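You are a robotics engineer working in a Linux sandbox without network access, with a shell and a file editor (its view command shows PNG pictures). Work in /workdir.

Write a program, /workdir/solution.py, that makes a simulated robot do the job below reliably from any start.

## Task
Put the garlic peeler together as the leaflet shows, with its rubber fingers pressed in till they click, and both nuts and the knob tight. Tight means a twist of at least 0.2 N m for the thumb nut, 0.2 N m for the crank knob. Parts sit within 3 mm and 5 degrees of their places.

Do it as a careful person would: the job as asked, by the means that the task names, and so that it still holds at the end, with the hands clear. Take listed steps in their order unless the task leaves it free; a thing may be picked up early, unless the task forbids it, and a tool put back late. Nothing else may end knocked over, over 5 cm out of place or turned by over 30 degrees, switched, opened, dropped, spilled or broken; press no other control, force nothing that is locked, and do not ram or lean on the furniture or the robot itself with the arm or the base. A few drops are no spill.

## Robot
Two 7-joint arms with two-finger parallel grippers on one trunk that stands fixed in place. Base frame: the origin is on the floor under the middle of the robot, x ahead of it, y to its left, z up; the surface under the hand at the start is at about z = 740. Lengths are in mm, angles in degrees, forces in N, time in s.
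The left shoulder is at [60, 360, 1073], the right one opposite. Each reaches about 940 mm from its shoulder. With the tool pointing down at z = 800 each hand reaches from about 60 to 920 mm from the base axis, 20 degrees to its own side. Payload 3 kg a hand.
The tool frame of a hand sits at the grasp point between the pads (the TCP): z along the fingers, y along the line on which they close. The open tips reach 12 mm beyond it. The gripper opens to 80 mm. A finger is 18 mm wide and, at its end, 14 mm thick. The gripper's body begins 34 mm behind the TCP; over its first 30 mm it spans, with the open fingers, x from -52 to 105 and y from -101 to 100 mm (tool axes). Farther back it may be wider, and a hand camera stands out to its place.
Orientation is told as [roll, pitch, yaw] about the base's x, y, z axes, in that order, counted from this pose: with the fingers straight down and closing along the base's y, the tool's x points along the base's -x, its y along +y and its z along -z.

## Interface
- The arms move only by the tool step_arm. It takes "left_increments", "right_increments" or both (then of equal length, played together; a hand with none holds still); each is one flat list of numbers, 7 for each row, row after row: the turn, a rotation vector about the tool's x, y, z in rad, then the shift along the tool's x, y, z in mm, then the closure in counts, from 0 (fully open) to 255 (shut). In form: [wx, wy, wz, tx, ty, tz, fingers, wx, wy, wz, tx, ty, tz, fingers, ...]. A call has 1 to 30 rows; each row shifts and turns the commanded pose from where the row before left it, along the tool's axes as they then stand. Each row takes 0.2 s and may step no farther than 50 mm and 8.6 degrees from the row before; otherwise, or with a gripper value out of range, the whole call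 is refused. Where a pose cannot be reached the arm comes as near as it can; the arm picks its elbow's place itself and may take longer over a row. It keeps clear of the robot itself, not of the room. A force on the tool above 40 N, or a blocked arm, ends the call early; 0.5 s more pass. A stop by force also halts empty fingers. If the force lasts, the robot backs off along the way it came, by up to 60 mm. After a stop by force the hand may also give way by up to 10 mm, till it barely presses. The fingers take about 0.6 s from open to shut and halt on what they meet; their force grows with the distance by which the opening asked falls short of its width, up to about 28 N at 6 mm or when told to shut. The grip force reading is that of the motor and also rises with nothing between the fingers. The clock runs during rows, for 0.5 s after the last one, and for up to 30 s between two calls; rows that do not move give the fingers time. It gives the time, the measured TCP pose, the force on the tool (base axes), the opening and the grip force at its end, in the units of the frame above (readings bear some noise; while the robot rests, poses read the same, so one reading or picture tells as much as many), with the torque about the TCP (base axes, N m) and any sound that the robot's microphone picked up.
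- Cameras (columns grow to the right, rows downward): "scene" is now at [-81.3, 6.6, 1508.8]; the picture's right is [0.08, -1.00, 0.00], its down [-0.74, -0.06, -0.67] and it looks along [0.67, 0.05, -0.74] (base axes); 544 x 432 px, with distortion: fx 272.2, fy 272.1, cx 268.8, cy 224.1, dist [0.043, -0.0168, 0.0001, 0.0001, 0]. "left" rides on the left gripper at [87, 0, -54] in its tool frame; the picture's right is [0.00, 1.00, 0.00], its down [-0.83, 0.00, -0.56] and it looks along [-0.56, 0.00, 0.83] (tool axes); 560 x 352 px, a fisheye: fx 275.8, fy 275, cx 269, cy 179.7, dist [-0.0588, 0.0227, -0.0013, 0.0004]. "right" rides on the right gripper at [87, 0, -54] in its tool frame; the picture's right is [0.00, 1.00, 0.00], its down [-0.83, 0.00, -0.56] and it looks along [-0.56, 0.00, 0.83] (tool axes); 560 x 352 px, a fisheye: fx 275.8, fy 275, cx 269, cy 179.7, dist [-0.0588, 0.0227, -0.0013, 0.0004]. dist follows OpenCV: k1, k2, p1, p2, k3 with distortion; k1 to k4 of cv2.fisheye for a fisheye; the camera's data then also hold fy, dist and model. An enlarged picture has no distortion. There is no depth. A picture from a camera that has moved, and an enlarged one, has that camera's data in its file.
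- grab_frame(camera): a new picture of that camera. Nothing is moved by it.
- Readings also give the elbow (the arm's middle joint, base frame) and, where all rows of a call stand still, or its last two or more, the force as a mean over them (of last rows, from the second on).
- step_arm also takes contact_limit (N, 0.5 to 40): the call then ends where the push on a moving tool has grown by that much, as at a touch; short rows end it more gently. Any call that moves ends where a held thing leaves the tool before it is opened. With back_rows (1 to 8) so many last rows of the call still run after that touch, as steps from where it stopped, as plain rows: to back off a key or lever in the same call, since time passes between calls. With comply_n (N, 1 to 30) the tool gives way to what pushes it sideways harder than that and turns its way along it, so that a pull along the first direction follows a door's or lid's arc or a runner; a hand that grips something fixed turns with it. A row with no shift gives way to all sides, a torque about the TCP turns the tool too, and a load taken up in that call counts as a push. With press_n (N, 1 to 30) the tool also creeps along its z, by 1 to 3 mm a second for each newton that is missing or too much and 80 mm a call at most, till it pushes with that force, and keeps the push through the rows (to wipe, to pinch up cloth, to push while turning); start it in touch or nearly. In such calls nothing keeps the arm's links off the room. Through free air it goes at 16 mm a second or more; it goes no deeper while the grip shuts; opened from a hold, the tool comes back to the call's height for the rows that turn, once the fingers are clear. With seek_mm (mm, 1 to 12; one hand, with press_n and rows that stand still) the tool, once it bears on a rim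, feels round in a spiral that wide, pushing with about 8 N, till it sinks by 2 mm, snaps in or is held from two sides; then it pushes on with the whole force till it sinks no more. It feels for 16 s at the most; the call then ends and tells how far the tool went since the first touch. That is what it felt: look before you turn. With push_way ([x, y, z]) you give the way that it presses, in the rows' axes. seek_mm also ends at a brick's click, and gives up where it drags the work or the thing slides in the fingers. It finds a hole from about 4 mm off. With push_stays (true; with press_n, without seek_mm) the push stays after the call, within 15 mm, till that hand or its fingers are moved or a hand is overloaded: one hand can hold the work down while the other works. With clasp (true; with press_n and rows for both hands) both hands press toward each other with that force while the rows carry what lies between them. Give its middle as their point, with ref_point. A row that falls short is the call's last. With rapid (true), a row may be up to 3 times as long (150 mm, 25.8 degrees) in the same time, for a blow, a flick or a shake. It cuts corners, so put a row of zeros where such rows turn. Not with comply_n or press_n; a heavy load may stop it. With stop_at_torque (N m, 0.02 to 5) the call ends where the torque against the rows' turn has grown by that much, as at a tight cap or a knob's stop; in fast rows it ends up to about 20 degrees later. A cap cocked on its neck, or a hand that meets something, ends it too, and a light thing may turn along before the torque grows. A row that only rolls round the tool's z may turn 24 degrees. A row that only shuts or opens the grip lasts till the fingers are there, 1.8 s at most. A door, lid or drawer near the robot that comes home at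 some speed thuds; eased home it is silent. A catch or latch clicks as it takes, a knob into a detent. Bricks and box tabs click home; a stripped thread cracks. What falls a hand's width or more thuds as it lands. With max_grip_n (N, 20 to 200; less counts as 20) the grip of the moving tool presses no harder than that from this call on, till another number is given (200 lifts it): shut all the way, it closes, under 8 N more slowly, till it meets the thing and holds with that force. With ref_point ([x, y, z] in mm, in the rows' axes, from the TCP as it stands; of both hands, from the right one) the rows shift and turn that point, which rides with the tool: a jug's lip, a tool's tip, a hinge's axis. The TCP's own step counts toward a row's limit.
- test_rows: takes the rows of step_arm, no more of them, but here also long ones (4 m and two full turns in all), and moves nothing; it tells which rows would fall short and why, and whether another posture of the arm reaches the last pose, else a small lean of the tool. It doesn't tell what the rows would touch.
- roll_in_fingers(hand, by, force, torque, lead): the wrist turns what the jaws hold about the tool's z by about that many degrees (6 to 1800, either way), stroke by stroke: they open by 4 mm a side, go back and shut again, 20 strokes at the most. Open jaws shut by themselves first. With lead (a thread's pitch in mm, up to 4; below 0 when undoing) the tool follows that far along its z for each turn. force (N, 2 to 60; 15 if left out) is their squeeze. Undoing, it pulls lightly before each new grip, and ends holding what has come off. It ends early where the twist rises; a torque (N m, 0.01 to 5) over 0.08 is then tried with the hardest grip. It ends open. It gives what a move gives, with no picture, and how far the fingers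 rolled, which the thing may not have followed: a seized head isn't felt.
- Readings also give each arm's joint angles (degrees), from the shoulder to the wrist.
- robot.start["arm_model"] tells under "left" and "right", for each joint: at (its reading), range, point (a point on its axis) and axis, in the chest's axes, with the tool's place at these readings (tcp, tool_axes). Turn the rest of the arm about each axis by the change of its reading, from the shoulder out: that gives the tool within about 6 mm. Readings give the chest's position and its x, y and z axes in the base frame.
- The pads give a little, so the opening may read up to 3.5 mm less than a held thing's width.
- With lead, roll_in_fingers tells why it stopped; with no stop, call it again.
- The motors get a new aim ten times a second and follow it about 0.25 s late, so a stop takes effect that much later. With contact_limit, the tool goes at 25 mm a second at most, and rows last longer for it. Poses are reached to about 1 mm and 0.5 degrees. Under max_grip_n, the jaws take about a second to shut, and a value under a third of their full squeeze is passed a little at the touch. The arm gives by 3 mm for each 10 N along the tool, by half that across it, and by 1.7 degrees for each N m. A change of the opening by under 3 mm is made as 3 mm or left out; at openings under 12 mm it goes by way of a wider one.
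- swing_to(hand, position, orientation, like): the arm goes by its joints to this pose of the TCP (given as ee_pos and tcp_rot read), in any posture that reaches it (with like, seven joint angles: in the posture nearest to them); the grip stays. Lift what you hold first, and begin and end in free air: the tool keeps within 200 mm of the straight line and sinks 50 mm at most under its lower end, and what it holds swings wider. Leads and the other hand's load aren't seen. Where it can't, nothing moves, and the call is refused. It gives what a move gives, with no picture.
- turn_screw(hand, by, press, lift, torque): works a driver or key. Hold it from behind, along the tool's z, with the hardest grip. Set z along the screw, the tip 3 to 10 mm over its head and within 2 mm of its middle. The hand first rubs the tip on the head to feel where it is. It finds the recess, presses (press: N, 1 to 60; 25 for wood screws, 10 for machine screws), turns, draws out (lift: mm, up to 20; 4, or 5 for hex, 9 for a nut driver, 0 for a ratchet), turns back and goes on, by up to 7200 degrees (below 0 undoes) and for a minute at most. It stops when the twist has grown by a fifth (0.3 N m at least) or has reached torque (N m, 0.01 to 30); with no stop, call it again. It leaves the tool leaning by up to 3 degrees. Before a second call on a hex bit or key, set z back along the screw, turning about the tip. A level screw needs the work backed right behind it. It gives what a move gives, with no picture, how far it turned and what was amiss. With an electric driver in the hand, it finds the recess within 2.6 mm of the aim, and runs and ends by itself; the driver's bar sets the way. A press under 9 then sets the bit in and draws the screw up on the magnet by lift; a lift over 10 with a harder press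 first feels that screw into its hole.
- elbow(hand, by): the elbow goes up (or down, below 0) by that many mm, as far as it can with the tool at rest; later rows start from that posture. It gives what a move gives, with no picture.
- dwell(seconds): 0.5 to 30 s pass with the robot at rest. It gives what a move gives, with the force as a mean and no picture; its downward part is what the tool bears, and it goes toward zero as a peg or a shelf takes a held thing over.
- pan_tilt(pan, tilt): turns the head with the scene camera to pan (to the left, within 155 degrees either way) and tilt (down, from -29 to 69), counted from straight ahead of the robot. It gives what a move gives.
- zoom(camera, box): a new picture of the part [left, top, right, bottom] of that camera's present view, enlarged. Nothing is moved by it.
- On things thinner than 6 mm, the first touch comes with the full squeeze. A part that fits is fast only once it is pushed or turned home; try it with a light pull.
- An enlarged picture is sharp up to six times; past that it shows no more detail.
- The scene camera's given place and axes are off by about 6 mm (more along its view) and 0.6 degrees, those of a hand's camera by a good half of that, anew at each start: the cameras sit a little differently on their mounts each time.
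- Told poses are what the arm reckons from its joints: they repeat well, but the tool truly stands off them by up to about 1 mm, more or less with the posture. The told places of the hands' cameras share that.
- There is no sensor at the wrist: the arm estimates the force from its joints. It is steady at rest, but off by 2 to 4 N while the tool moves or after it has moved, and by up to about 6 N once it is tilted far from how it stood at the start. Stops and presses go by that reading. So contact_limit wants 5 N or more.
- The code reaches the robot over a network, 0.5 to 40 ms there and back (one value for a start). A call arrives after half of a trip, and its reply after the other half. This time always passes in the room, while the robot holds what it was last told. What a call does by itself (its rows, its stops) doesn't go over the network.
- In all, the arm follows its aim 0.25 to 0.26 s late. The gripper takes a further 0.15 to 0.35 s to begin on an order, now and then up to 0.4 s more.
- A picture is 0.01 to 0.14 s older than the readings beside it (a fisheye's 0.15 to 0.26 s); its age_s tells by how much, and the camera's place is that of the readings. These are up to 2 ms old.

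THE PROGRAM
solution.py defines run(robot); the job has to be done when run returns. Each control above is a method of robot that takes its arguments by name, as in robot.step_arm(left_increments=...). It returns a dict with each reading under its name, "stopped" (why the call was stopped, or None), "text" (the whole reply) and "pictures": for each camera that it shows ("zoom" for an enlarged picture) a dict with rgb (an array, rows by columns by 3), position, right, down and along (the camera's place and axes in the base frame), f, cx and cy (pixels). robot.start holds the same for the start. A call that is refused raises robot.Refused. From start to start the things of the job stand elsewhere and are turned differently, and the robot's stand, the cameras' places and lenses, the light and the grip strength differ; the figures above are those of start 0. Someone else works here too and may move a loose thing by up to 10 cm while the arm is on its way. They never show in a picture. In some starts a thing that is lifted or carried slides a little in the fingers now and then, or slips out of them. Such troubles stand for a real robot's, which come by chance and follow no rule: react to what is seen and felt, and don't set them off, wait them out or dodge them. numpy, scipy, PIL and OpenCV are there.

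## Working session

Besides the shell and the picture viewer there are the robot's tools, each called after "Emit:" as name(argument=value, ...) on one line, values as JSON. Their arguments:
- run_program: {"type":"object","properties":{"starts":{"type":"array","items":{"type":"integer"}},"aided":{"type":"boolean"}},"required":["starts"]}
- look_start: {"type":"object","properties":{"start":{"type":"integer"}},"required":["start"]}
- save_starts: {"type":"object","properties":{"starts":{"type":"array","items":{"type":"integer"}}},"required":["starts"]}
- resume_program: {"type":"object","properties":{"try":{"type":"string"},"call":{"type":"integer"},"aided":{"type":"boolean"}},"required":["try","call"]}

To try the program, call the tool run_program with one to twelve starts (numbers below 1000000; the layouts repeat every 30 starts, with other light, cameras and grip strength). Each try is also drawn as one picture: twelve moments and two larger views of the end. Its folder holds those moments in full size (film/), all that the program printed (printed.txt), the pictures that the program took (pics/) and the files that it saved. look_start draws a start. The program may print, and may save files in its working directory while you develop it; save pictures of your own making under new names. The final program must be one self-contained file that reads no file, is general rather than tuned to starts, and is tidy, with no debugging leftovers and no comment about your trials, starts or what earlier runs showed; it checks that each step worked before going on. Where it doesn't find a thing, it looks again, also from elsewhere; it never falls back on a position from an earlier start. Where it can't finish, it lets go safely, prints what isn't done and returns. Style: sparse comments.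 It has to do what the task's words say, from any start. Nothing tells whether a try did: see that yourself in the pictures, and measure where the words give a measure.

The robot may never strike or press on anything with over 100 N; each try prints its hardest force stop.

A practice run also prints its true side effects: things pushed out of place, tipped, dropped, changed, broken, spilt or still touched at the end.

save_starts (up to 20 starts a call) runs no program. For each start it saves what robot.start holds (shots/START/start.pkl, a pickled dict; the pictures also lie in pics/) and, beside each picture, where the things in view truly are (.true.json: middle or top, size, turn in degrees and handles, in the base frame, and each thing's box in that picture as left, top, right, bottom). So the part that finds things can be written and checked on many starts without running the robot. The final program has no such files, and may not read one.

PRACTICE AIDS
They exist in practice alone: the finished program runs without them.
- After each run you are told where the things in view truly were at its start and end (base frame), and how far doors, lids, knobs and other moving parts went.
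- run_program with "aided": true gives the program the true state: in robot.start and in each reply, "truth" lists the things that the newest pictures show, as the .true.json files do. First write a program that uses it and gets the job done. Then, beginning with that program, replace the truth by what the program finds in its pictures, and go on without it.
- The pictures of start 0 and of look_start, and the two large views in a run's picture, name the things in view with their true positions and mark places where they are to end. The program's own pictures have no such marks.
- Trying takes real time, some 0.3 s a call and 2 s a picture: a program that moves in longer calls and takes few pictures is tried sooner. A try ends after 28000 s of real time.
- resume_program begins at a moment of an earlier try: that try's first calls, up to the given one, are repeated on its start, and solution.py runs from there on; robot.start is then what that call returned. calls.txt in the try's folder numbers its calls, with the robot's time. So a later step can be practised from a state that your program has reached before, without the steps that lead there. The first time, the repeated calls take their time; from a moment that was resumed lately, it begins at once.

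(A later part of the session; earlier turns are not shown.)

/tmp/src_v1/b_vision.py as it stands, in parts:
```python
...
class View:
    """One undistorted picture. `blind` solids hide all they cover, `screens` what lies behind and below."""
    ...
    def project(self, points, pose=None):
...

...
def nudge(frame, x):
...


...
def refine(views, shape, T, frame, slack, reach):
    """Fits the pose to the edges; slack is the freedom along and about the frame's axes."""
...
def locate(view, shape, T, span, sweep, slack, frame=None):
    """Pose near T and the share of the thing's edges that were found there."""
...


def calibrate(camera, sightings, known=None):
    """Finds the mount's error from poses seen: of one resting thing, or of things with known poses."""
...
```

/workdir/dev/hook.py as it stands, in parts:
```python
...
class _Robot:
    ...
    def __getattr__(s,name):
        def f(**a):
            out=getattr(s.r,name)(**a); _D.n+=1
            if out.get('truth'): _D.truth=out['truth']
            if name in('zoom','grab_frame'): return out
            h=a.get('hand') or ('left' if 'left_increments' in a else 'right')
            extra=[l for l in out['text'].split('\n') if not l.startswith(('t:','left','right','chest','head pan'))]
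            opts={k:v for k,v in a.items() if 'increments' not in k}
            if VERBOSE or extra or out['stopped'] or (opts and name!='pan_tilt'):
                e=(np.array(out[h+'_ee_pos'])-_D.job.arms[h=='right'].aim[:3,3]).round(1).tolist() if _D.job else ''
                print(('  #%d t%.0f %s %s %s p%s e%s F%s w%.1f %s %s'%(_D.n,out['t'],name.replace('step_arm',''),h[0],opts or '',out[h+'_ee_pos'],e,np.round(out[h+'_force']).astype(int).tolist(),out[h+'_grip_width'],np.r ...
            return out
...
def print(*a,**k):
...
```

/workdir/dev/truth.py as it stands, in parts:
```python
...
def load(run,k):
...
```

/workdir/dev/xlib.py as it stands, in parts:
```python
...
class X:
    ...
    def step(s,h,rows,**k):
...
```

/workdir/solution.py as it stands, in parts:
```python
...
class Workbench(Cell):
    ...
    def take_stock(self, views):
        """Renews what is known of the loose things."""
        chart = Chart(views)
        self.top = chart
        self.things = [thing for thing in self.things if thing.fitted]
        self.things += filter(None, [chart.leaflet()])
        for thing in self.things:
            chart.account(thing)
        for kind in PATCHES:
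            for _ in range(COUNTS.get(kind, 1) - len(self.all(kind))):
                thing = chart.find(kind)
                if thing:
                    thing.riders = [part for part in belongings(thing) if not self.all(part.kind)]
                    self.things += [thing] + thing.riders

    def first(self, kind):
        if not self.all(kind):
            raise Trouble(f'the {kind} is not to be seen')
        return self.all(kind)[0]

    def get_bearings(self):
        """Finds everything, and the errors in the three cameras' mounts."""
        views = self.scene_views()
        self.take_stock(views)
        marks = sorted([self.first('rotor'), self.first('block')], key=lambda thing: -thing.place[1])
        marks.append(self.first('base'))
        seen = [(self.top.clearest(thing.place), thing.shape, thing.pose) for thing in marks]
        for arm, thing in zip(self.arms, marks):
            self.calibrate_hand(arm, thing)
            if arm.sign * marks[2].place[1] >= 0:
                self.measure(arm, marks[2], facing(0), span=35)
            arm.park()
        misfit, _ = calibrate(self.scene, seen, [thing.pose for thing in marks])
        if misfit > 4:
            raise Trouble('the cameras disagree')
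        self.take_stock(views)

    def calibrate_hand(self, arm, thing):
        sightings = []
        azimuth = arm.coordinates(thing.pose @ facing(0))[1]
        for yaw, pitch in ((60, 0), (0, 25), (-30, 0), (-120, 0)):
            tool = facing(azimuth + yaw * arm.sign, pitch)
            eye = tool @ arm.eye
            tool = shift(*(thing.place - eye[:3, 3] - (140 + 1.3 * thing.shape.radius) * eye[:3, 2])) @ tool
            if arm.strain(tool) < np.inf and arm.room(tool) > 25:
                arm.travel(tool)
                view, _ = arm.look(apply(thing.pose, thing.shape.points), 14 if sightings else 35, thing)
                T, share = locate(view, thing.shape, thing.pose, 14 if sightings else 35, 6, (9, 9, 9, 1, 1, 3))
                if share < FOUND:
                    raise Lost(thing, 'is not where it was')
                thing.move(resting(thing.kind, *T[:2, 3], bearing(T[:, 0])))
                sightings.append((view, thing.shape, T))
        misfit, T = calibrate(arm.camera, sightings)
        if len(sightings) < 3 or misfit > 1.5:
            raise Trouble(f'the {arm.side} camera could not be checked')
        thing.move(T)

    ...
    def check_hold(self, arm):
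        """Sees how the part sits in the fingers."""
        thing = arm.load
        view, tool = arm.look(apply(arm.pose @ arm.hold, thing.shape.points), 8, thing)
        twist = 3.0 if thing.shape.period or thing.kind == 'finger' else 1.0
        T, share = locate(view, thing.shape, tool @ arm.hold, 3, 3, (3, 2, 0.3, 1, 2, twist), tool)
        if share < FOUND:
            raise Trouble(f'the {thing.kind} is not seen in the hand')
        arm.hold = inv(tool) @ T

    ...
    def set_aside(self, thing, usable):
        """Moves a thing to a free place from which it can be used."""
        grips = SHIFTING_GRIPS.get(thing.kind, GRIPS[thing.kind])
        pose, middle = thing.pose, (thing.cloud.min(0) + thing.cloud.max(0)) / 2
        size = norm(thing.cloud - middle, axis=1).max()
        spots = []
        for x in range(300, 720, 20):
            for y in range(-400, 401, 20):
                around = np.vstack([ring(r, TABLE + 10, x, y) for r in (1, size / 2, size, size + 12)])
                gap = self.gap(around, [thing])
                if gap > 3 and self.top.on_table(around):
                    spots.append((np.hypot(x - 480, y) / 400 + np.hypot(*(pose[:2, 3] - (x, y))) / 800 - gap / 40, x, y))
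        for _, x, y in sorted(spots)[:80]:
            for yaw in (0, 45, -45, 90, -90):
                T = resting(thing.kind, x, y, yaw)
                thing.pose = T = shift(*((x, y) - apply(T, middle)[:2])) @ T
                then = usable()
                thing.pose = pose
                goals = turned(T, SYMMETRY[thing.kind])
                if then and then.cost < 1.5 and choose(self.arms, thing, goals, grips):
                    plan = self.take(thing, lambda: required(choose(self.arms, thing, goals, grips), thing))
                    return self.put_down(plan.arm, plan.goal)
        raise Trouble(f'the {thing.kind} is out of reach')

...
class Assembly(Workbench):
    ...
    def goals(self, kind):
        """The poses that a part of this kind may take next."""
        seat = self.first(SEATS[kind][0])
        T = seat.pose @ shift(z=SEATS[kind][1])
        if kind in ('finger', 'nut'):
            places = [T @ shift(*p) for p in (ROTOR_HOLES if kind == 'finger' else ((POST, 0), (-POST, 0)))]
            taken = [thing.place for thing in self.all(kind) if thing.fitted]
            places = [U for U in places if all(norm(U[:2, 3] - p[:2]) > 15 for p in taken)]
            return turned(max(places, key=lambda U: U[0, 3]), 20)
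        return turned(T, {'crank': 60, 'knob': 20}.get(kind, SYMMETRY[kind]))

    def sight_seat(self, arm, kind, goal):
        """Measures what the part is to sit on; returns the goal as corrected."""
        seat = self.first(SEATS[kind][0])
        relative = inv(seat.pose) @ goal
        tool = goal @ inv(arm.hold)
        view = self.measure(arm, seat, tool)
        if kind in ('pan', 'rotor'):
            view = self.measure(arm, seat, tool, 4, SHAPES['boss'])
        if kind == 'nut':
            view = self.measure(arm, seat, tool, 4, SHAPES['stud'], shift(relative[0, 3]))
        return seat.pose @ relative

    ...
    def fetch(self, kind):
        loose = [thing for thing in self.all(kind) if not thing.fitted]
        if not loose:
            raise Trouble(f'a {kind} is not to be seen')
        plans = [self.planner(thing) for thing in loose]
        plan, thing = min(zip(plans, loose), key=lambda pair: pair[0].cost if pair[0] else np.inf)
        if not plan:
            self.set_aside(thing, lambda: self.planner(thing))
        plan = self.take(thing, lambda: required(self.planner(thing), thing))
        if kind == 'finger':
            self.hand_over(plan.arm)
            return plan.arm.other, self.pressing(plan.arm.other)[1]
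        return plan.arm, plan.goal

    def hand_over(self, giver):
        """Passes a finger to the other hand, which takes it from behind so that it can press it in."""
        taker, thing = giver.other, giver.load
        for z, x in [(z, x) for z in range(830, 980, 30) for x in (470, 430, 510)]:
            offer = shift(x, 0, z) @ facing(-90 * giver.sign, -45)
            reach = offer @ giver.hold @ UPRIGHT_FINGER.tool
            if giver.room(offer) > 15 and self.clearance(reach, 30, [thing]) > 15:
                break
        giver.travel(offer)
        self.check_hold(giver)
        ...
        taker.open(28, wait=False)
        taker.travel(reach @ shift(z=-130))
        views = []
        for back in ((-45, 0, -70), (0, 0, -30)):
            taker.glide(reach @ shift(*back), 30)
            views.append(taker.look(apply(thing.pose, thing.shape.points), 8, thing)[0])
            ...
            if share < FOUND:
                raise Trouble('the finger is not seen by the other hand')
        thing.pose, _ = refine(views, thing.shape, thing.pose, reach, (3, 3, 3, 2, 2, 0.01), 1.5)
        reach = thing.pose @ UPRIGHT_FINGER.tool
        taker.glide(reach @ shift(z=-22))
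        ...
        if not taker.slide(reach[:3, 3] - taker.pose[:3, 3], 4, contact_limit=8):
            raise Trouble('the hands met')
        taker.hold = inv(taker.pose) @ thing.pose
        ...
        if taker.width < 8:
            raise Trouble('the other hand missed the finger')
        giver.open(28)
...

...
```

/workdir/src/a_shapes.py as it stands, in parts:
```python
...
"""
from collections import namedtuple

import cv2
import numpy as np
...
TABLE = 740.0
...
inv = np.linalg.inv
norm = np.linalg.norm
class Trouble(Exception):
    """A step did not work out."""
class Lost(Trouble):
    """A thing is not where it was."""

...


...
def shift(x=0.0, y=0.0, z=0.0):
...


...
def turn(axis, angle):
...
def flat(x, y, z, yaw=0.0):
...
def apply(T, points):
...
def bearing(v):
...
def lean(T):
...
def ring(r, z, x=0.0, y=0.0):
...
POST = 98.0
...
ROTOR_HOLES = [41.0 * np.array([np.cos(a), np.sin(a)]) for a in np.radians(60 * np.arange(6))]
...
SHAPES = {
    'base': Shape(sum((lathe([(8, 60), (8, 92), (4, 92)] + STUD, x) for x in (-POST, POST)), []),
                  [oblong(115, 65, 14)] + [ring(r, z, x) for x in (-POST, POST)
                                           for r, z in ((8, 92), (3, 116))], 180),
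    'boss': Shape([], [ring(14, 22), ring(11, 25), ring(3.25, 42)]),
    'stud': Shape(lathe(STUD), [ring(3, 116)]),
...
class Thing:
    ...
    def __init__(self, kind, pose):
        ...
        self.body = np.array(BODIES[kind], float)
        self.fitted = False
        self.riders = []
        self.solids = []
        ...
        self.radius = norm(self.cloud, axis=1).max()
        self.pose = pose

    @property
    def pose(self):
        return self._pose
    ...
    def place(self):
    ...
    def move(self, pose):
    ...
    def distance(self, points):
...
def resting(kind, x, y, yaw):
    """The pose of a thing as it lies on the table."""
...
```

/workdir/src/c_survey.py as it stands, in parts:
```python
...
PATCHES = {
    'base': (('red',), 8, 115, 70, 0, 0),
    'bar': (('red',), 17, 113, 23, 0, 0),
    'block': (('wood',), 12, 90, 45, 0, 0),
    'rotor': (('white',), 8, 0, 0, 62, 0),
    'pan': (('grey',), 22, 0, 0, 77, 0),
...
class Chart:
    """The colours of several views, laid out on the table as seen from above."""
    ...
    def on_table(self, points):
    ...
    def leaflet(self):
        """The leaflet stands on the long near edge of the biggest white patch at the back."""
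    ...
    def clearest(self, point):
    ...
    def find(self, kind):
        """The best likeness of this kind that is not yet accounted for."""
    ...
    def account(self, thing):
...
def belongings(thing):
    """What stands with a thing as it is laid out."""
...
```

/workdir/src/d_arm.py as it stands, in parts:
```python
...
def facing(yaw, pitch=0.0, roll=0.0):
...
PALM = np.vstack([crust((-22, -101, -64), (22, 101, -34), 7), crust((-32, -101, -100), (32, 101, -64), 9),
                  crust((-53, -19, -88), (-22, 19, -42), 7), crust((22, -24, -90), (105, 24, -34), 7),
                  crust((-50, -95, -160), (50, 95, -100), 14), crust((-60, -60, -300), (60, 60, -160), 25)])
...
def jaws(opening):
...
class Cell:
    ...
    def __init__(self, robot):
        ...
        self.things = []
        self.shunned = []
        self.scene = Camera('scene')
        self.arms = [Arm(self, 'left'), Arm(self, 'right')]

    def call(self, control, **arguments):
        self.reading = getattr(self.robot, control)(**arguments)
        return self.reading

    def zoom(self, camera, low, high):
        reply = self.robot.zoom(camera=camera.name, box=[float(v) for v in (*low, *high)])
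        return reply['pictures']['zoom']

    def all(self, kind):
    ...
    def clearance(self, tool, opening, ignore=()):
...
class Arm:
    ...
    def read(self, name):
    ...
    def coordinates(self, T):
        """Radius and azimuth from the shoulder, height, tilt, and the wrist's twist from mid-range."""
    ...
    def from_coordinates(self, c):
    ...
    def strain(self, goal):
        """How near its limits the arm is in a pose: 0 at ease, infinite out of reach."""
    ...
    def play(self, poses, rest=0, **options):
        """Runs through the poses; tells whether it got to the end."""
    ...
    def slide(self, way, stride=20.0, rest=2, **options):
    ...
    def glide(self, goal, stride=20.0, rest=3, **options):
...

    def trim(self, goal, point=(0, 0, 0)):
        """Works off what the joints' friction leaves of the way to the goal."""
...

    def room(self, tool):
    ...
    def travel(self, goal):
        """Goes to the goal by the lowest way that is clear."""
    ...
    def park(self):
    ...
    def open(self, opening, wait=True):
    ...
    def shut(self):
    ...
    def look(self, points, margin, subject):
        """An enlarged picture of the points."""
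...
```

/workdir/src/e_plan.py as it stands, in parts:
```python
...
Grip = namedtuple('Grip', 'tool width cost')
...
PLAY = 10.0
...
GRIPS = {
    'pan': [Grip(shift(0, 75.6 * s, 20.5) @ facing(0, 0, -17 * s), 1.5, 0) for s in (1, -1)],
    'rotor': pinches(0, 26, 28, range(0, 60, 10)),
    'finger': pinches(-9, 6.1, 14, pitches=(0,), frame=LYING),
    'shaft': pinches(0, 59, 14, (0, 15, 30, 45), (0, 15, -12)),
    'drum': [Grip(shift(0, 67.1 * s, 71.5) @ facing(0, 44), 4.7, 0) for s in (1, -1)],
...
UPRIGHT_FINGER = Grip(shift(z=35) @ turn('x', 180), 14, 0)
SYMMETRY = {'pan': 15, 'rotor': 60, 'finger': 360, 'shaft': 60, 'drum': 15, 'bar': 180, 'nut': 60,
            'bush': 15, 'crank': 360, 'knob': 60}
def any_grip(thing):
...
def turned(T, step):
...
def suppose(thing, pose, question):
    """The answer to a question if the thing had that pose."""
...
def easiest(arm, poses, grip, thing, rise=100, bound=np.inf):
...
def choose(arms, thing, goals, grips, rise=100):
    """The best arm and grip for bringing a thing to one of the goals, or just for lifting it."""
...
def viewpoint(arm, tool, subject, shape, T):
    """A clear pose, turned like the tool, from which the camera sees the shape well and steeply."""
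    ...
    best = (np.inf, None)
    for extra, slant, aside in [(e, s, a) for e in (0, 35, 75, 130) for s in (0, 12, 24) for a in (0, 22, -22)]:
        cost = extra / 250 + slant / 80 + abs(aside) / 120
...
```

```bash
cd /workdir; cat > src/f_job.py <<'EOF'


# ---------------------------------------------------------------- finding, taking and putting down

COUNTS = {'finger': 6, 'nut': 2}
FOUND = 0.45


class Workbench(Cell):
    def first(self, kind):
        if not self.all(kind):
            raise Trouble(f'the {kind} is not to be seen')
        return self.all(kind)[0]

    def loose(self, kinds=GRIPS):
        return [thing for thing in self.things if thing.kind in kinds and not thing.fitted]

    def missing(self):
        return [kind for kind in PATCHES for _ in range(COUNTS.get(kind, 1) - len(self.all(kind)))]

    def scene_views(self):
        for arm in self.arms:
            arm.park()
        self.call('pan_tilt', pan=3, tilt=50)
        self.call('dwell', seconds=0.5)
        whole = View(self.robot.grab_frame(camera='scene')['pictures']['scene'], self.scene)
        views = []
        for xs in ((190, 560), (540, 980)):
            for ys in ((-660, -180), (-200, 280), (260, 740)):
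                uv = whole.project([(x, y, z) for x in xs for y in ys for z in (TABLE, TABLE + 60)])
                low, high = np.maximum(uv.min(0) - 2, 0), np.minimum(uv.max(0) + 2, whole.rgb.shape[1::-1])
                views.append(View(self.zoom(self.scene, low, high), self.scene))
        return views

    def take_stock(self, views):
        """Renews what is known of the loose things."""
        self.top = Chart(views)
        self.things = [thing for thing in self.things if thing.fitted]
        self.things += filter(None, [self.top.leaflet()])
        self.add_missing(self.top)

    def add_missing(self, chart):
        for thing in self.things:
            chart.account(thing)
        for kind in self.missing():
            thing = chart.find(kind)
            if thing:
                thing.riders = [part for part in belongings(thing) if not self.all(part.kind)]
                self.things += [thing] + thing.riders

    def look_around(self):
        """Searches with the hands' cameras for what the head's camera has not found."""
        for arm in self.arms:
            for x, y in ((720, 200), (440, 200), (440, 440), (720, 440)):
                centre = np.array([x, y * arm.sign, TABLE])
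                tool = facing(0, -25)
                tool = shift(*(centre - (tool @ arm.eye @ shift(z=340))[:3, 3])) @ tool
                if self.missing() and arm.strain(tool) < 1.5 and arm.room(tool) > 25:
                    arm.travel(tool)
                    self.add_missing(Chart([arm.look(centre[None], 400, None)[0]]))
            arm.park()

    def survey(self):
        self.take_stock(self.scene_views())
        self.look_around()

    def get_bearings(self):
        """Finds everything, and the errors in the three cameras' mounts."""
        views = self.scene_views()
        self.take_stock(views)
        marks = sorted([self.first('rotor'), self.first('block')], key=lambda thing: -thing.place[1])
        marks.append(self.first('base'))
        seen = [(self.top.clearest(thing.place), thing.shape, thing.pose) for thing in marks]
        for arm, thing in zip(self.arms, marks):
            self.calibrate_hand(arm, thing)
            if arm.sign * marks[2].place[1] >= 0:
                self.measure(arm, marks[2], facing(0))
            arm.park()
        misfit, _ = calibrate(self.scene, seen, [thing.pose for thing in marks])
        if misfit > 4:
            raise Trouble('the cameras disagree')
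        self.take_stock(views)
        self.first('base').move(resting('base', *marks[2].place[:2], bearing(marks[2].pose[:, 0])))
        self.look_around()

    def calibrate_hand(self, arm, thing):
        sightings = []
        azimuth = arm.coordinates(thing.pose @ facing(0))[1]
        for yaw, pitch in ((60, 0), (0, 25), (-30, 0), (-120, 0)):
            tool = facing(azimuth + yaw * arm.sign, pitch)
            eye = tool @ arm.eye
            tool = shift(*(thing.place - eye[:3, 3] - (140 + 1.3 * thing.shape.radius) * eye[:3, 2])) @ tool
            if arm.strain(tool) < np.inf and arm.room(tool) > 25:
                arm.travel(tool)
                view, _ = arm.look(apply(thing.pose, thing.shape.points), 14 if sightings else 35, thing)
                T, share = locate(view, thing.shape, thing.pose, 14 if sightings else 35, 6, (9, 9, 9, 1, 1, 3))
                if share < FOUND:
                    raise Lost(thing, 'is not where it was')
                thing.move(resting(thing.kind, *T[:2, 3], bearing(T[:, 0])))
                sightings.append((view, thing.shape, T))
        if len(sightings) >= 3:
            misfit, T = calibrate(arm.camera, sightings)
            if misfit < 1.5:
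                return thing.move(T)
        raise Trouble(f'the {arm.side} camera could not be checked')

    def spot(self, arm, thing, span, sweep, shape=None, offset=np.eye(4), earlier=None):
        """Looks at a thing, or at a mark on it, from where the hand is; an earlier view adds the height."""
        shape = shape or thing.shape
        T = thing.pose @ offset
        view, _ = arm.look(apply(T, shape.points), span + 4, thing)
        lying = lean(T) > 45
        twist = 3.0 if shape.period or lying else 0.01
        frame = shift(*apply(T, shape.centre))
        tries = [T] + [nudge(frame, (0, 0, 0, 0, 0, 180)) @ T] * (lying and not thing.seen)
        U, share = max((locate(view, shape, U, span, sweep * (twist > 1), (6, 6, 1, 0.01, 0.01, twist))
                        for U in tries), key=lambda fit: fit[1])
        if share < FOUND:
            raise Lost(thing, 'is not where it was')
        if earlier and norm(apply(U, shape.centre)[:2] - frame[:2, 3]) < 2.5:
            U, _ = refine([earlier, view], shape, U, frame, (6, 6, 3, 0.01, 0.01, twist), 1.5)
        if thing.fitted or thing.kind == 'base':
            U[2, 3] = T[2, 3]
        thing.move(U @ inv(offset))
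        thing.seen = True
        return view

    def measure(self, arm, thing, tool, mark=None, offset=np.eye(4)):
        """Goes and looks, with the hand turned like the tool."""
        shape = SHAPES[mark or thing.kind]
        arm.travel(viewpoint(arm, tool, thing, shape, thing.pose @ offset))
        sweep = 30 if shape.period == 60 or thing.kind == 'finger' else 14
        return self.spot(arm, thing, max(12, shape.radius / 4), sweep, shape, offset)

    def take(self, thing, planner):
        """Lifts a thing as the planner says, once it and its close neighbours have been seen from near by."""
        arm, grip, pose, _, _ = required(planner(self.arms), thing)
        arm.other.park()
        arm.open(grip.width + PLAY, wait=False)
        hand = apply(pose @ grip.tool, np.vstack(jaws(grip.width + PLAY) + [PALM]))
        for other in self.things:
            if other is not thing and other.shape and not other.seen and other.distance(hand).min() < 6:
                self.measure(arm, other, pose @ grip.tool)
        view = self.measure(arm, thing, pose @ grip.tool)
        plan = planner([arm])
        if not plan:
            return None
        grip, thing.pose = plan.grip, plan.pose
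        arm.open(grip.width + PLAY, wait=False)
        rise = max(36, thing.bounds[1, 2] + 25 - (thing.pose @ grip.tool)[2, 3])
        arm.travel(shift(z=rise) @ thing.pose @ grip.tool)
        self.spot(arm, thing, 5, 5, earlier=view)
        self.grasp(arm, thing, grip, rise - 10)
        return plan

    def grasp(self, arm, thing, grip, rise):
        tool = thing.pose @ grip.tool
        arm.glide(shift(z=rise) @ tool)
        arm.trim(shift(z=rise) @ tool)
        reached = arm.slide((0, 0, tool[2, 3] - arm.pose[2, 3]), 5, contact_limit=9)
        if reached or arm.pose[2, 3] - tool[2, 3] < 2.5:
            arm.shut()
        if abs(arm.width - grip.width) > 5:
            self.shunned.append(tool)
            self.let_go(arm, grip.width + PLAY)
            raise Lost(thing, 'could not be gripped')
        for other in self.things:
            other.riders = [rider for rider in other.riders if rider is not thing]
        for rider in thing.riders:
            rider.fitted = True
        arm.load, arm.hold = thing, inv(arm.pose) @ thing.pose
        thing.origin, thing.riders = thing.pose, []
        arm.slide((0, 0, 25), 6, 0)
        arm.slide((0, 0, 15), 10, 3)

    def check_hold(self, arm):
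        """Sees how the part sits in the fingers."""
        thing = arm.load
        view, tool = arm.look(apply(arm.pose @ arm.hold, thing.shape.points), 10, thing)
        twist = 3.0 if thing.shape.period or thing.kind == 'finger' else 1.0
        T, share = locate(view, thing.shape, tool @ arm.hold, 3, 3, (3, 2, 0.3, 1, 2, twist), tool)
        if share < 0.6 or norm(apply(T - tool @ arm.hold, thing.shape.centre)) > 2.5:
            slid = locate(view, thing.shape, tool @ arm.hold, 10, 20, (4, 4, 1, 1, 1, 6), tool @ turn('x', 90))
            T, share = max((T, share), slid, key=lambda fit: fit[1])
        if share < FOUND:
            raise Trouble(f'the {thing.kind} has shifted in the hand')
        arm.hold = inv(tool) @ T

    def lower(self, arm, goal, contact):
        """Lowers the load until it is in its place or bears on something."""
        tool = goal @ inv(arm.hold)
        arm.glide(shift(z=contact + 3.5) @ tool, 8)
        arm.trim(shift(z=contact + 3.5) @ tool, arm.hold[:3, 3])
        arm.slide((0, 0, tool[2, 3] - 1.5 - arm.pose[2, 3]), 1.5, contact_limit=9)

    def let_go(self, arm, opening):
        arm.open(opening)
        arm.slide((0, 0, 20), 7, 0)
        arm.slide((0, 0, 25), rest=3)

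    def put_down(self, arm, goal):
        thing = arm.load
        arm.travel(shift(z=30) @ goal @ inv(arm.hold))
        self.lower(arm, goal, 16)
        self.let_go(arm, arm.girth + PLAY)
        thing.pose, thing.seen = shift(z=goal[2, 3] - thing.place[2]) @ thing.pose, False

    def put_back(self, arm):
        """Puts the load down where it came from, or else on a free spot."""
        thing, grip = arm.load, Grip(inv(arm.hold), arm.girth, 0)
        _, goal = easiest(arm, turned(thing.origin, SYMMETRY[thing.kind]), grip, thing)
        for T in self.free_spots(thing) if goal is None else ():
            if thing.kind == 'finger':
                T = shift(z=-3) @ T @ turn('y', -55)
            _, goal = easiest(arm, turned(T, 30 if thing.kind == 'finger' else SYMMETRY[thing.kind]), grip, thing)
            if goal is not None:
                break
        else:
            goal = thing.origin if goal is None else goal
        self.put_down(arm, goal)

    def free_spots(self, thing):
        """Poses on the bare table, the roomiest and handiest first."""
        middle = (thing.cloud.min(0) + thing.cloud.max(0)) / 2
        spots = []
        for yaw in range(0, SYMMETRY[thing.kind], 45) if SYMMETRY[thing.kind] > 60 else (0,):
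            T = resting(thing.kind, 0, 0, yaw)
            T = shift(*-apply(T, middle)[:2]) @ T
            area = np.vstack([apply(T, thing.cloud[::2]) * (s, s, 1) for s in (1, 0.6, 0.2)])
            for x in range(300, 721, 30):
                for y in range(-420, 421, 30):
                    gap = self.gap(area + (x, y, 0), [thing])
                    if gap > 10 and self.top.on_table(ring(thing.radius + 30, TABLE, x, y)):
                        cost = np.hypot(x - 480, y) / 400 + norm(thing.place[:2] - (x, y)) / 800 - gap / 40
                        spots.append((cost + 0.25 * self.luck.random(), shift(x, y) @ T))
        return [T for _, T in sorted(spots, key=lambda spot: spot[0])]

    def set_aside(self, thing, usable):
        """Moves a thing to a free spot at which it is usable."""
        arms = [arm for arm in self.arms if choose([arm], thing, None, any_grip(thing))]
        if not arms:
            return self.make_room(thing)
        for T in self.free_spots(thing)[:150]:
            def planner(arms):
                return choose(arms, thing, turned(T, SYMMETRY[thing.kind]), any_grip(thing))

            then = suppose(thing, T, usable)
            if then and then.cost < 2 and planner(arms):
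                plan = self.take(thing, planner)
                return plan and self.put_down(plan.arm, plan.goal)
        raise Trouble(f'there is no spot for the {thing.kind}')

    def make_room(self, thing):
        """Moves a neighbour that keeps the hands from a thing."""
        def grippable(part):
            return choose(self.arms, part, None, any_grip(part))

        for other in sorted(self.loose(), key=lambda other: other.distance(thing.place[None])[0])[1:6]:
            if suppose(other, shift(), lambda: grippable(thing)) and grippable(other):
                return self.set_aside(other, lambda: grippable(thing) and grippable(other))
        raise Trouble(f'the {thing.kind} is out of reach')


def required(plan, thing):
    if not plan:
        raise Trouble(f'the {thing.kind} is out of reach')
    return plan
EOF
cat > src/g_steps.py <<'EOF'


# ---------------------------------------------------------------- the steps of the leaflet

STEPS = ['pan', 'rotor'] + ['finger'] * 6 + ['shaft', 'drum', 'bar', 'nut', 'nut', 'bush', 'crank', 'knob']
THREADED = ('nut', 'knob')
PITCH = 1.5

# What a part is centred by, and its height over the table. Counted from its place: how high it is clear of all,
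# where it can first meet something, and how far it has to sink by a light touch. Last, the push that it gets.
Seat = namedtuple('Seat', 'on height clear contact entered push')
SEATS = {
    'pan': Seat('base', 14, 38, 11, 8, 0),
    'rotor': Seat('base', 25, 27, 17, 3, 18),
    'finger': Seat('rotor', 27, 16, 8, 5.5, 30),
    'shaft': Seat('rotor', 45.5, 30, 14.1, 3, 20),
    'drum': Seat('rotor', 18.5, 124, 18, 8, 0),
    'bar': Seat('base', 92, 50, 24, 3, 12),
    'nut': Seat('base', 102, 24, 14, 11.5, 10),
    'bush': Seat('bar', 92, 50, 28, 3, 28),
    'crank': Seat('shaft', 110, 32, 11, 3, 20),
    'knob': Seat('shaft', 122, 22, 11, 9.5, 10),
}
CRANK_STOP = shift(77, -27.5, 144) @ facing(180, -80)


class Assembly(Workbench):
    def support(self, kind):
        return next((thing for thing in self.all(SEATS[kind].on) if thing.fitted), self.first('base'))

    def goals(self, kind):
        """The poses that a part of this kind may take next."""
        support = self.support(kind)
        T = flat(*support.place[:2], TABLE + SEATS[kind].height, bearing(support.pose[:, 0]))
        if kind in COUNTS:
            places = [T @ shift(*p) for p in (ROTOR_HOLES if kind == 'finger' else ((POST, 0), (-POST, 0)))]
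            taken = [thing.place for thing in self.all(kind) if thing.fitted]
            places = [U for U in places if all(norm(U[:2, 3] - p[:2]) > 15 for p in taken)]
            return turned(max(places, key=lambda U: U[0, 3]), 15)
        return turned(T, {'crank': 60, 'knob': 20}.get(kind, SYMMETRY[kind]))

    def best_goal(self, arm, thing, grip):
        return easiest(arm, self.goals(thing.kind), grip, thing, SEATS[thing.kind].clear + 20)[1]

    def planner(self, thing, arms):
        if thing.kind != 'finger':
            return choose(arms, thing, self.goals(thing.kind), GRIPS[thing.kind], SEATS[thing.kind].clear + 20)
        givers = [arm for arm in arms if self.best_goal(arm.other, thing, UPRIGHT_FINGER) is not None]
        return choose(givers, thing, None, GRIPS['finger'])

    def clear_ahead(self, thing):
        """Sets aside what could no longer be gripped with this part in its place."""
        goal = self.goals(thing.kind)[0]
        for other in self.loose():
            def grippable():
                return choose(self.arms, other, None, any_grip(other))

            near = other.kind != thing.kind and norm(other.place - goal[:3, 3]) < 260
            if near and not suppose(thing, goal, grippable) and grippable():
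                self.set_aside(other, lambda: suppose(thing, goal, lambda: self.planner(other, self.arms)))

    def fetch(self, kind):
        """Gets a part of this kind into the hand that will fit it."""
        if not self.loose([kind]):
            raise Trouble(f'a {kind} is not to be seen')
        if kind in ('pan', 'shaft', 'drum', 'bar'):
            self.clear_ahead(self.first(kind))
        for _ in range(4):
            plans = {thing: self.planner(thing, self.arms) for thing in self.loose([kind])}
            thing = min(plans, key=lambda thing: plans[thing].cost if plans[thing] else np.inf)
            if not plans[thing]:
                self.set_aside(thing, lambda: self.planner(thing, self.arms))
                continue
            plan = self.take(thing, lambda arms: self.planner(thing, arms))
            if plan:
                return self.hand_over(plan.arm) if kind == 'finger' else plan.arm
        raise Trouble(f'the {kind} is out of reach')

    def hand_over(self, giver):
        """Passes a finger to the other hand, which takes it from behind so that it can press it in."""
        taker, thing = giver.other, giver.load
        for z, x in [(z, x) for z in range(830, 980, 30) for x in (470, 430, 510)]:
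            offer = shift(x, 0, z) @ facing(-90 * giver.sign, -45)
            reach = offer @ giver.hold @ UPRIGHT_FINGER.tool
            if giver.room(offer) > 15 and min(self.clearance(reach @ shift(*back), 30, [thing])
                                              for back in ((0, 0, 0), (-45, 0, -70))) > 15:
                break
        giver.travel(offer)
        self.check_hold(giver)
        thing.pose = giver.pose @ giver.hold
        taker.open(28, wait=False)
        taker.travel(thing.pose @ UPRIGHT_FINGER.tool @ shift(z=-130))
        try:
            self.receive(taker, thing)
        except Trouble:
            taker.open(28)
            taker.withdraw(100)
            taker.park()
            raise
        giver.open(28)
        taker.load = thing
        giver.withdraw(120)
        giver.park()
        return taker

    def receive(self, taker, thing):
        reach, views = thing.pose @ UPRIGHT_FINGER.tool, []
        for back in ((-45, 0, -70), (0, 0, -30)):
            taker.glide(reach @ shift(*back), 30)
            views.append(taker.look(apply(thing.pose, thing.shape.points), 8, thing)[0])
            thing.pose, share = locate(views[-1], thing.shape, thing.pose, 4, 0, (3, 3, 1.5, 1, 1, 0.01), reach)
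            if share < FOUND:
                raise Trouble('the finger is not seen by the other hand')
        thing.pose, _ = refine(views, thing.shape, thing.pose, reach, (3, 3, 3, 2, 2, 0.01), 1.5)
        reach = thing.pose @ UPRIGHT_FINGER.tool
        taker.glide(reach @ shift(z=-22))
        taker.trim(reach @ shift(z=-22))
        if not taker.slide(reach[:3, 3] - taker.pose[:3, 3], 4, contact_limit=8):
            raise Trouble('the hands met')
        taker.hold = inv(taker.pose) @ thing.pose
        taker.shut()
        if taker.width < 8:
            raise Trouble('the other hand missed the finger')

    def sight_seat(self, arm, kind, goal):
        """Measures what the part is to sit on; returns the goal as corrected."""
        support, tool = self.support(kind), goal @ inv(arm.hold)
        relative = inv(support.pose) @ goal
        if kind == 'bar':
            ends = []
            for x in (-POST, POST):
                self.measure(arm, support, tool, 'stud', shift(x))
                ends.append(apply(support.pose, (x, 0, 0)))
            support.move(flat(*np.mean(ends, 0), bearing(ends[1] - ends[0])))
        else:
            marks = {'pan': ('boss',), 'rotor': ('boss',), 'nut': ('stud', shift(relative[0, 3])),
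                     'bush': ('bearing',), 'knob': ('stud', shift(z=-28.5))}
            self.measure(arm, support, tool, *marks.get(kind, ()))
        return support.pose @ relative

    def insert(self, arm):
        """Brings the load down into its place, or onto its thread; returns that place."""
        thing = arm.load
        seat = SEATS[thing.kind]
        for _ in range(3):
            self.check_hold(arm)
            goal = self.best_goal(arm, thing, Grip(inv(arm.hold), arm.girth, 0))
            if goal is None:
                break
            goal = self.sight_seat(arm, thing.kind, goal)
            arm.travel(shift(z=seat.clear) @ goal @ inv(arm.hold))
            self.check_hold(arm)
            if thing.kind in THREADED and (norm(arm.hold[:2, 3]) > 2.5 or lean(arm.hold) < 175):
                break
            arm.glide(shift(z=seat.clear) @ goal @ inv(arm.hold))
            self.snapped = False
            self.lower(arm, goal, seat.contact)
            if seat.push and thing.place[2] - goal[2, 3] > seat.entered:
                arm.play([], 3, press_n=seat.push, seek_mm=3, push_way=[float(v) for v in -arm.pose[2, :3]])
                arm.aim = arm.pose
            if thing.place[2] - goal[2, 3] < seat.entered and self.press_home(arm, goal):
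                return goal
            arm.slide((0, 0, goal[2, 3] + seat.clear - thing.place[2]), 5, 3)
        raise Trouble(f'the {thing.kind} does not go in')

    def press_home(self, arm, goal):
        thing = arm.load
        if thing.kind in THREADED or not SEATS[thing.kind].push:
            return True
        arm.press(SEATS[thing.kind].push)
        if thing.kind != 'finger':
            return True
        if not self.snapped:
            arm.press(37)
        return self.snapped or thing.place[2] - goal[2, 3] < 0.5

    def crank_stop(self, helper):
        """A pose in which the shut jaws keep the crank from going round, near the line of the posts."""
        base = self.first('base').pose
        base = base @ turn('z', 0 if base[1, 0] * helper.sign > 0 else 180)
        for a in sorted(range(-90, 91, 6), key=abs):
            stop = base @ turn('z', a) @ CRANK_STOP
            way = [stop @ shift(z=-back) for back in (0, 20, 50, 110)]
            if all(self.clearance(T, 0) > 2 and helper.strain(T) < 2 for T in way):
                return stop
        raise Trouble('the crank cannot be held')

    def screw_on(self, arm, goal):
        """Turns the load down its thread and tightens it; for the knob the other hand holds the crank."""
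        helper = arm.other if arm.load.kind == 'knob' else None
        if not helper:
            return self.turn_down(arm, goal)
        stop = self.crank_stop(helper)
        helper.counts = 255
        helper.travel(stop @ shift(z=-110))
        try:
            helper.slide(stop[:3, 3] - helper.pose[:3, 3], 8, contact_limit=8)
            self.turn_down(arm, goal)
        finally:
            helper.withdraw(110)
            helper.park()

    def turn_down(self, arm, goal):
        thing, left = arm.load, arm.load.place[2] - goal[2, 3]
        upright = arm.coordinates(goal @ GRIPS[thing.kind][0].tool) * (1, 1, 1, 0, 0, 0) + (0, 0, 0, 0, 0, 40)
        for _ in range(7):
            arm.open(42, wait=False)
            reply = self.call('roll_in_fingers', hand=arm.side, by=720, force=25, torque=0.28, lead=PITCH)
            left -= PITCH * reply['fingers rolled'] / 360
            arm.glide(shift(z=max(left, 0)) @ arm.from_coordinates(upright))
            if (reply['stopped'] or left < 0.5) and arm.twist() > 0.26 and arm.twist() > 0.26:
                return
        self.let_go(arm, 42)
        raise Trouble(f'the {thing.kind} does not get tight')

    def fit(self, kind):
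        for _ in range(2):
            arm = self.fetch(kind)
            thing = arm.load
            goal = self.insert(arm)
            if kind in THREADED:
                self.screw_on(arm, goal)
            self.let_go(arm, arm.girth + PLAY + 2)
            thing.pose = goal
            self.spot(arm, thing, 9, 30 if kind in THREADED else 6)
            if norm(thing.place - goal[:3, 3]) < 4.5 or kind == 'finger':
                thing.pose = shift(z=goal[2, 3] - thing.place[2]) @ thing.pose
                thing.fitted = self.support(kind).fitted = True
                return self.support(kind).riders.append(thing)
        raise Trouble(f'the {kind} does not sit in its place')

    def persist(self, step, *arguments):
        """Does a step; after trouble it frees the hands, looks at the table anew and tries again."""
        for attempt in range(7):
            try:
                if attempt:
                    self.free_hands()
                    self.survey()
                return step(*arguments)
            except (Trouble, self.robot.Refused) as trouble:
                print(f'Trouble: {trouble}')
        raise Trouble('giving up')

    def free_hands(self):
        for arm in self.arms:
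            if arm.load:
                arm.other.park()
                self.put_back(arm)
        for arm in self.arms:
            arm.park()


def run(robot):
    job = Assembly(robot)
    done = 0
    try:
        job.persist(job.get_bearings)
        for kind in STEPS:
            job.persist(job.fit, kind)
            done += 1
    except Trouble:
        print('Not done:', ', '.join(STEPS[done:]))
    job.persist(job.free_hands)
EOF
python - <<'EOF'
import re
p='/workdir/src/d_arm.py'; s=open(p).read()
s=s.replace("""        self.shunned = []
        self.scene""","""        self.shunned = []
        self.snapped = False
        self.luck = np.random.default_rng(0)
        self.scene""")
s=s.replace("""        self.reading = getattr(self.robot, control)(**arguments)
        return""","""        self.reading = getattr(self.robot, control)(**arguments)
        self.snapped |= 'snap' in self.reading['text'].partition('heard:')[2]
        return""")
s=s.replace("""    def trim(self, goal""","""    def withdraw(self, distance):
        self.slide(-self.pose[:3, 2] * 30, 8, 0)
        self.slide(-self.pose[:3, 2] * (distance - 30), 40, 0)

    def press(self, force):
        if self.slide((0, 0, -6 - force / 2), 1.5, contact_limit=force):
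            self.slide(self.pose[:3, 3] - self.aim[:3, 3])

    def twist(self):
        \"\"\"Turns what lies between the jaws clockwise, until it is firm or the jaws slip; returns the torque.\"\"\"
        start, counts, torque = self.pose, self.counts, 0.0
        self.shut()
        for _ in range(7):
            self.play([self.aim @ turn('z', a) for a in (5, 10)], 2)
            torque = max(torque, self.read('moment')[2])
            if torque > 0.38:
                break
        self.counts = counts
        self.play([], 1)
        self.glide(start)
        return torque

    def trim(self, goal""")
open(p,'w').write(s)
p='/workdir/src/a_shapes.py'; s=open(p).read()
s=s.replace("""        self.fitted = False
        self.riders = []""","""        self.fitted = self.seen = False
        self.riders = []""").replace("""        self.pose = pose

    @property
    def pose""","""        self.pose = self.origin = pose

    @property
    def pose""")
open(p,'w').write(s)
p='/workdir/src/e_plan.py'; s=open(p).read()
s=s.replace("for a in (0, 22, -22)]","for a in (0, 20, -20, 32, -32)]").replace("    for extra, slant, aside in [(e, s, a) for e in (0, 35, 75, 130) for s in (0, 12, 24) for a in (0, 20, -20, 32, -32)]:","    for extra, slant, aside in product((0, 35, 75, 130), (0, 12, 24), (0, 20, -20, 32, -32)):")
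open(p,'w').write(s)
p='/workdir/src/a_shapes.py'; s=open(p).read()
s=s.replace("from collections import namedtuple\n","from collections import namedtuple\nfrom itertools import product\n")
open(p,'w').write(s)
EOF
python dev/mk.py final && python -c "import solution"; grep -h "fingers rolled" -r runs/022_start0/*.txt | head -2
```

```text
  #340 t914 roll_in_fingers l {'hand': 'left' 'by': 360 'force': 20 'torque': 0.35 'lead': 1.5} p[713.3 96.1 875.6] e[0.8 -0.3 -0.4] F[-2 1 -1] w42.0 [-5 46 34 88 -30 55 -158] fingers rolled: 360.0 | strokes: 3
fingers rolled: 360.0
```

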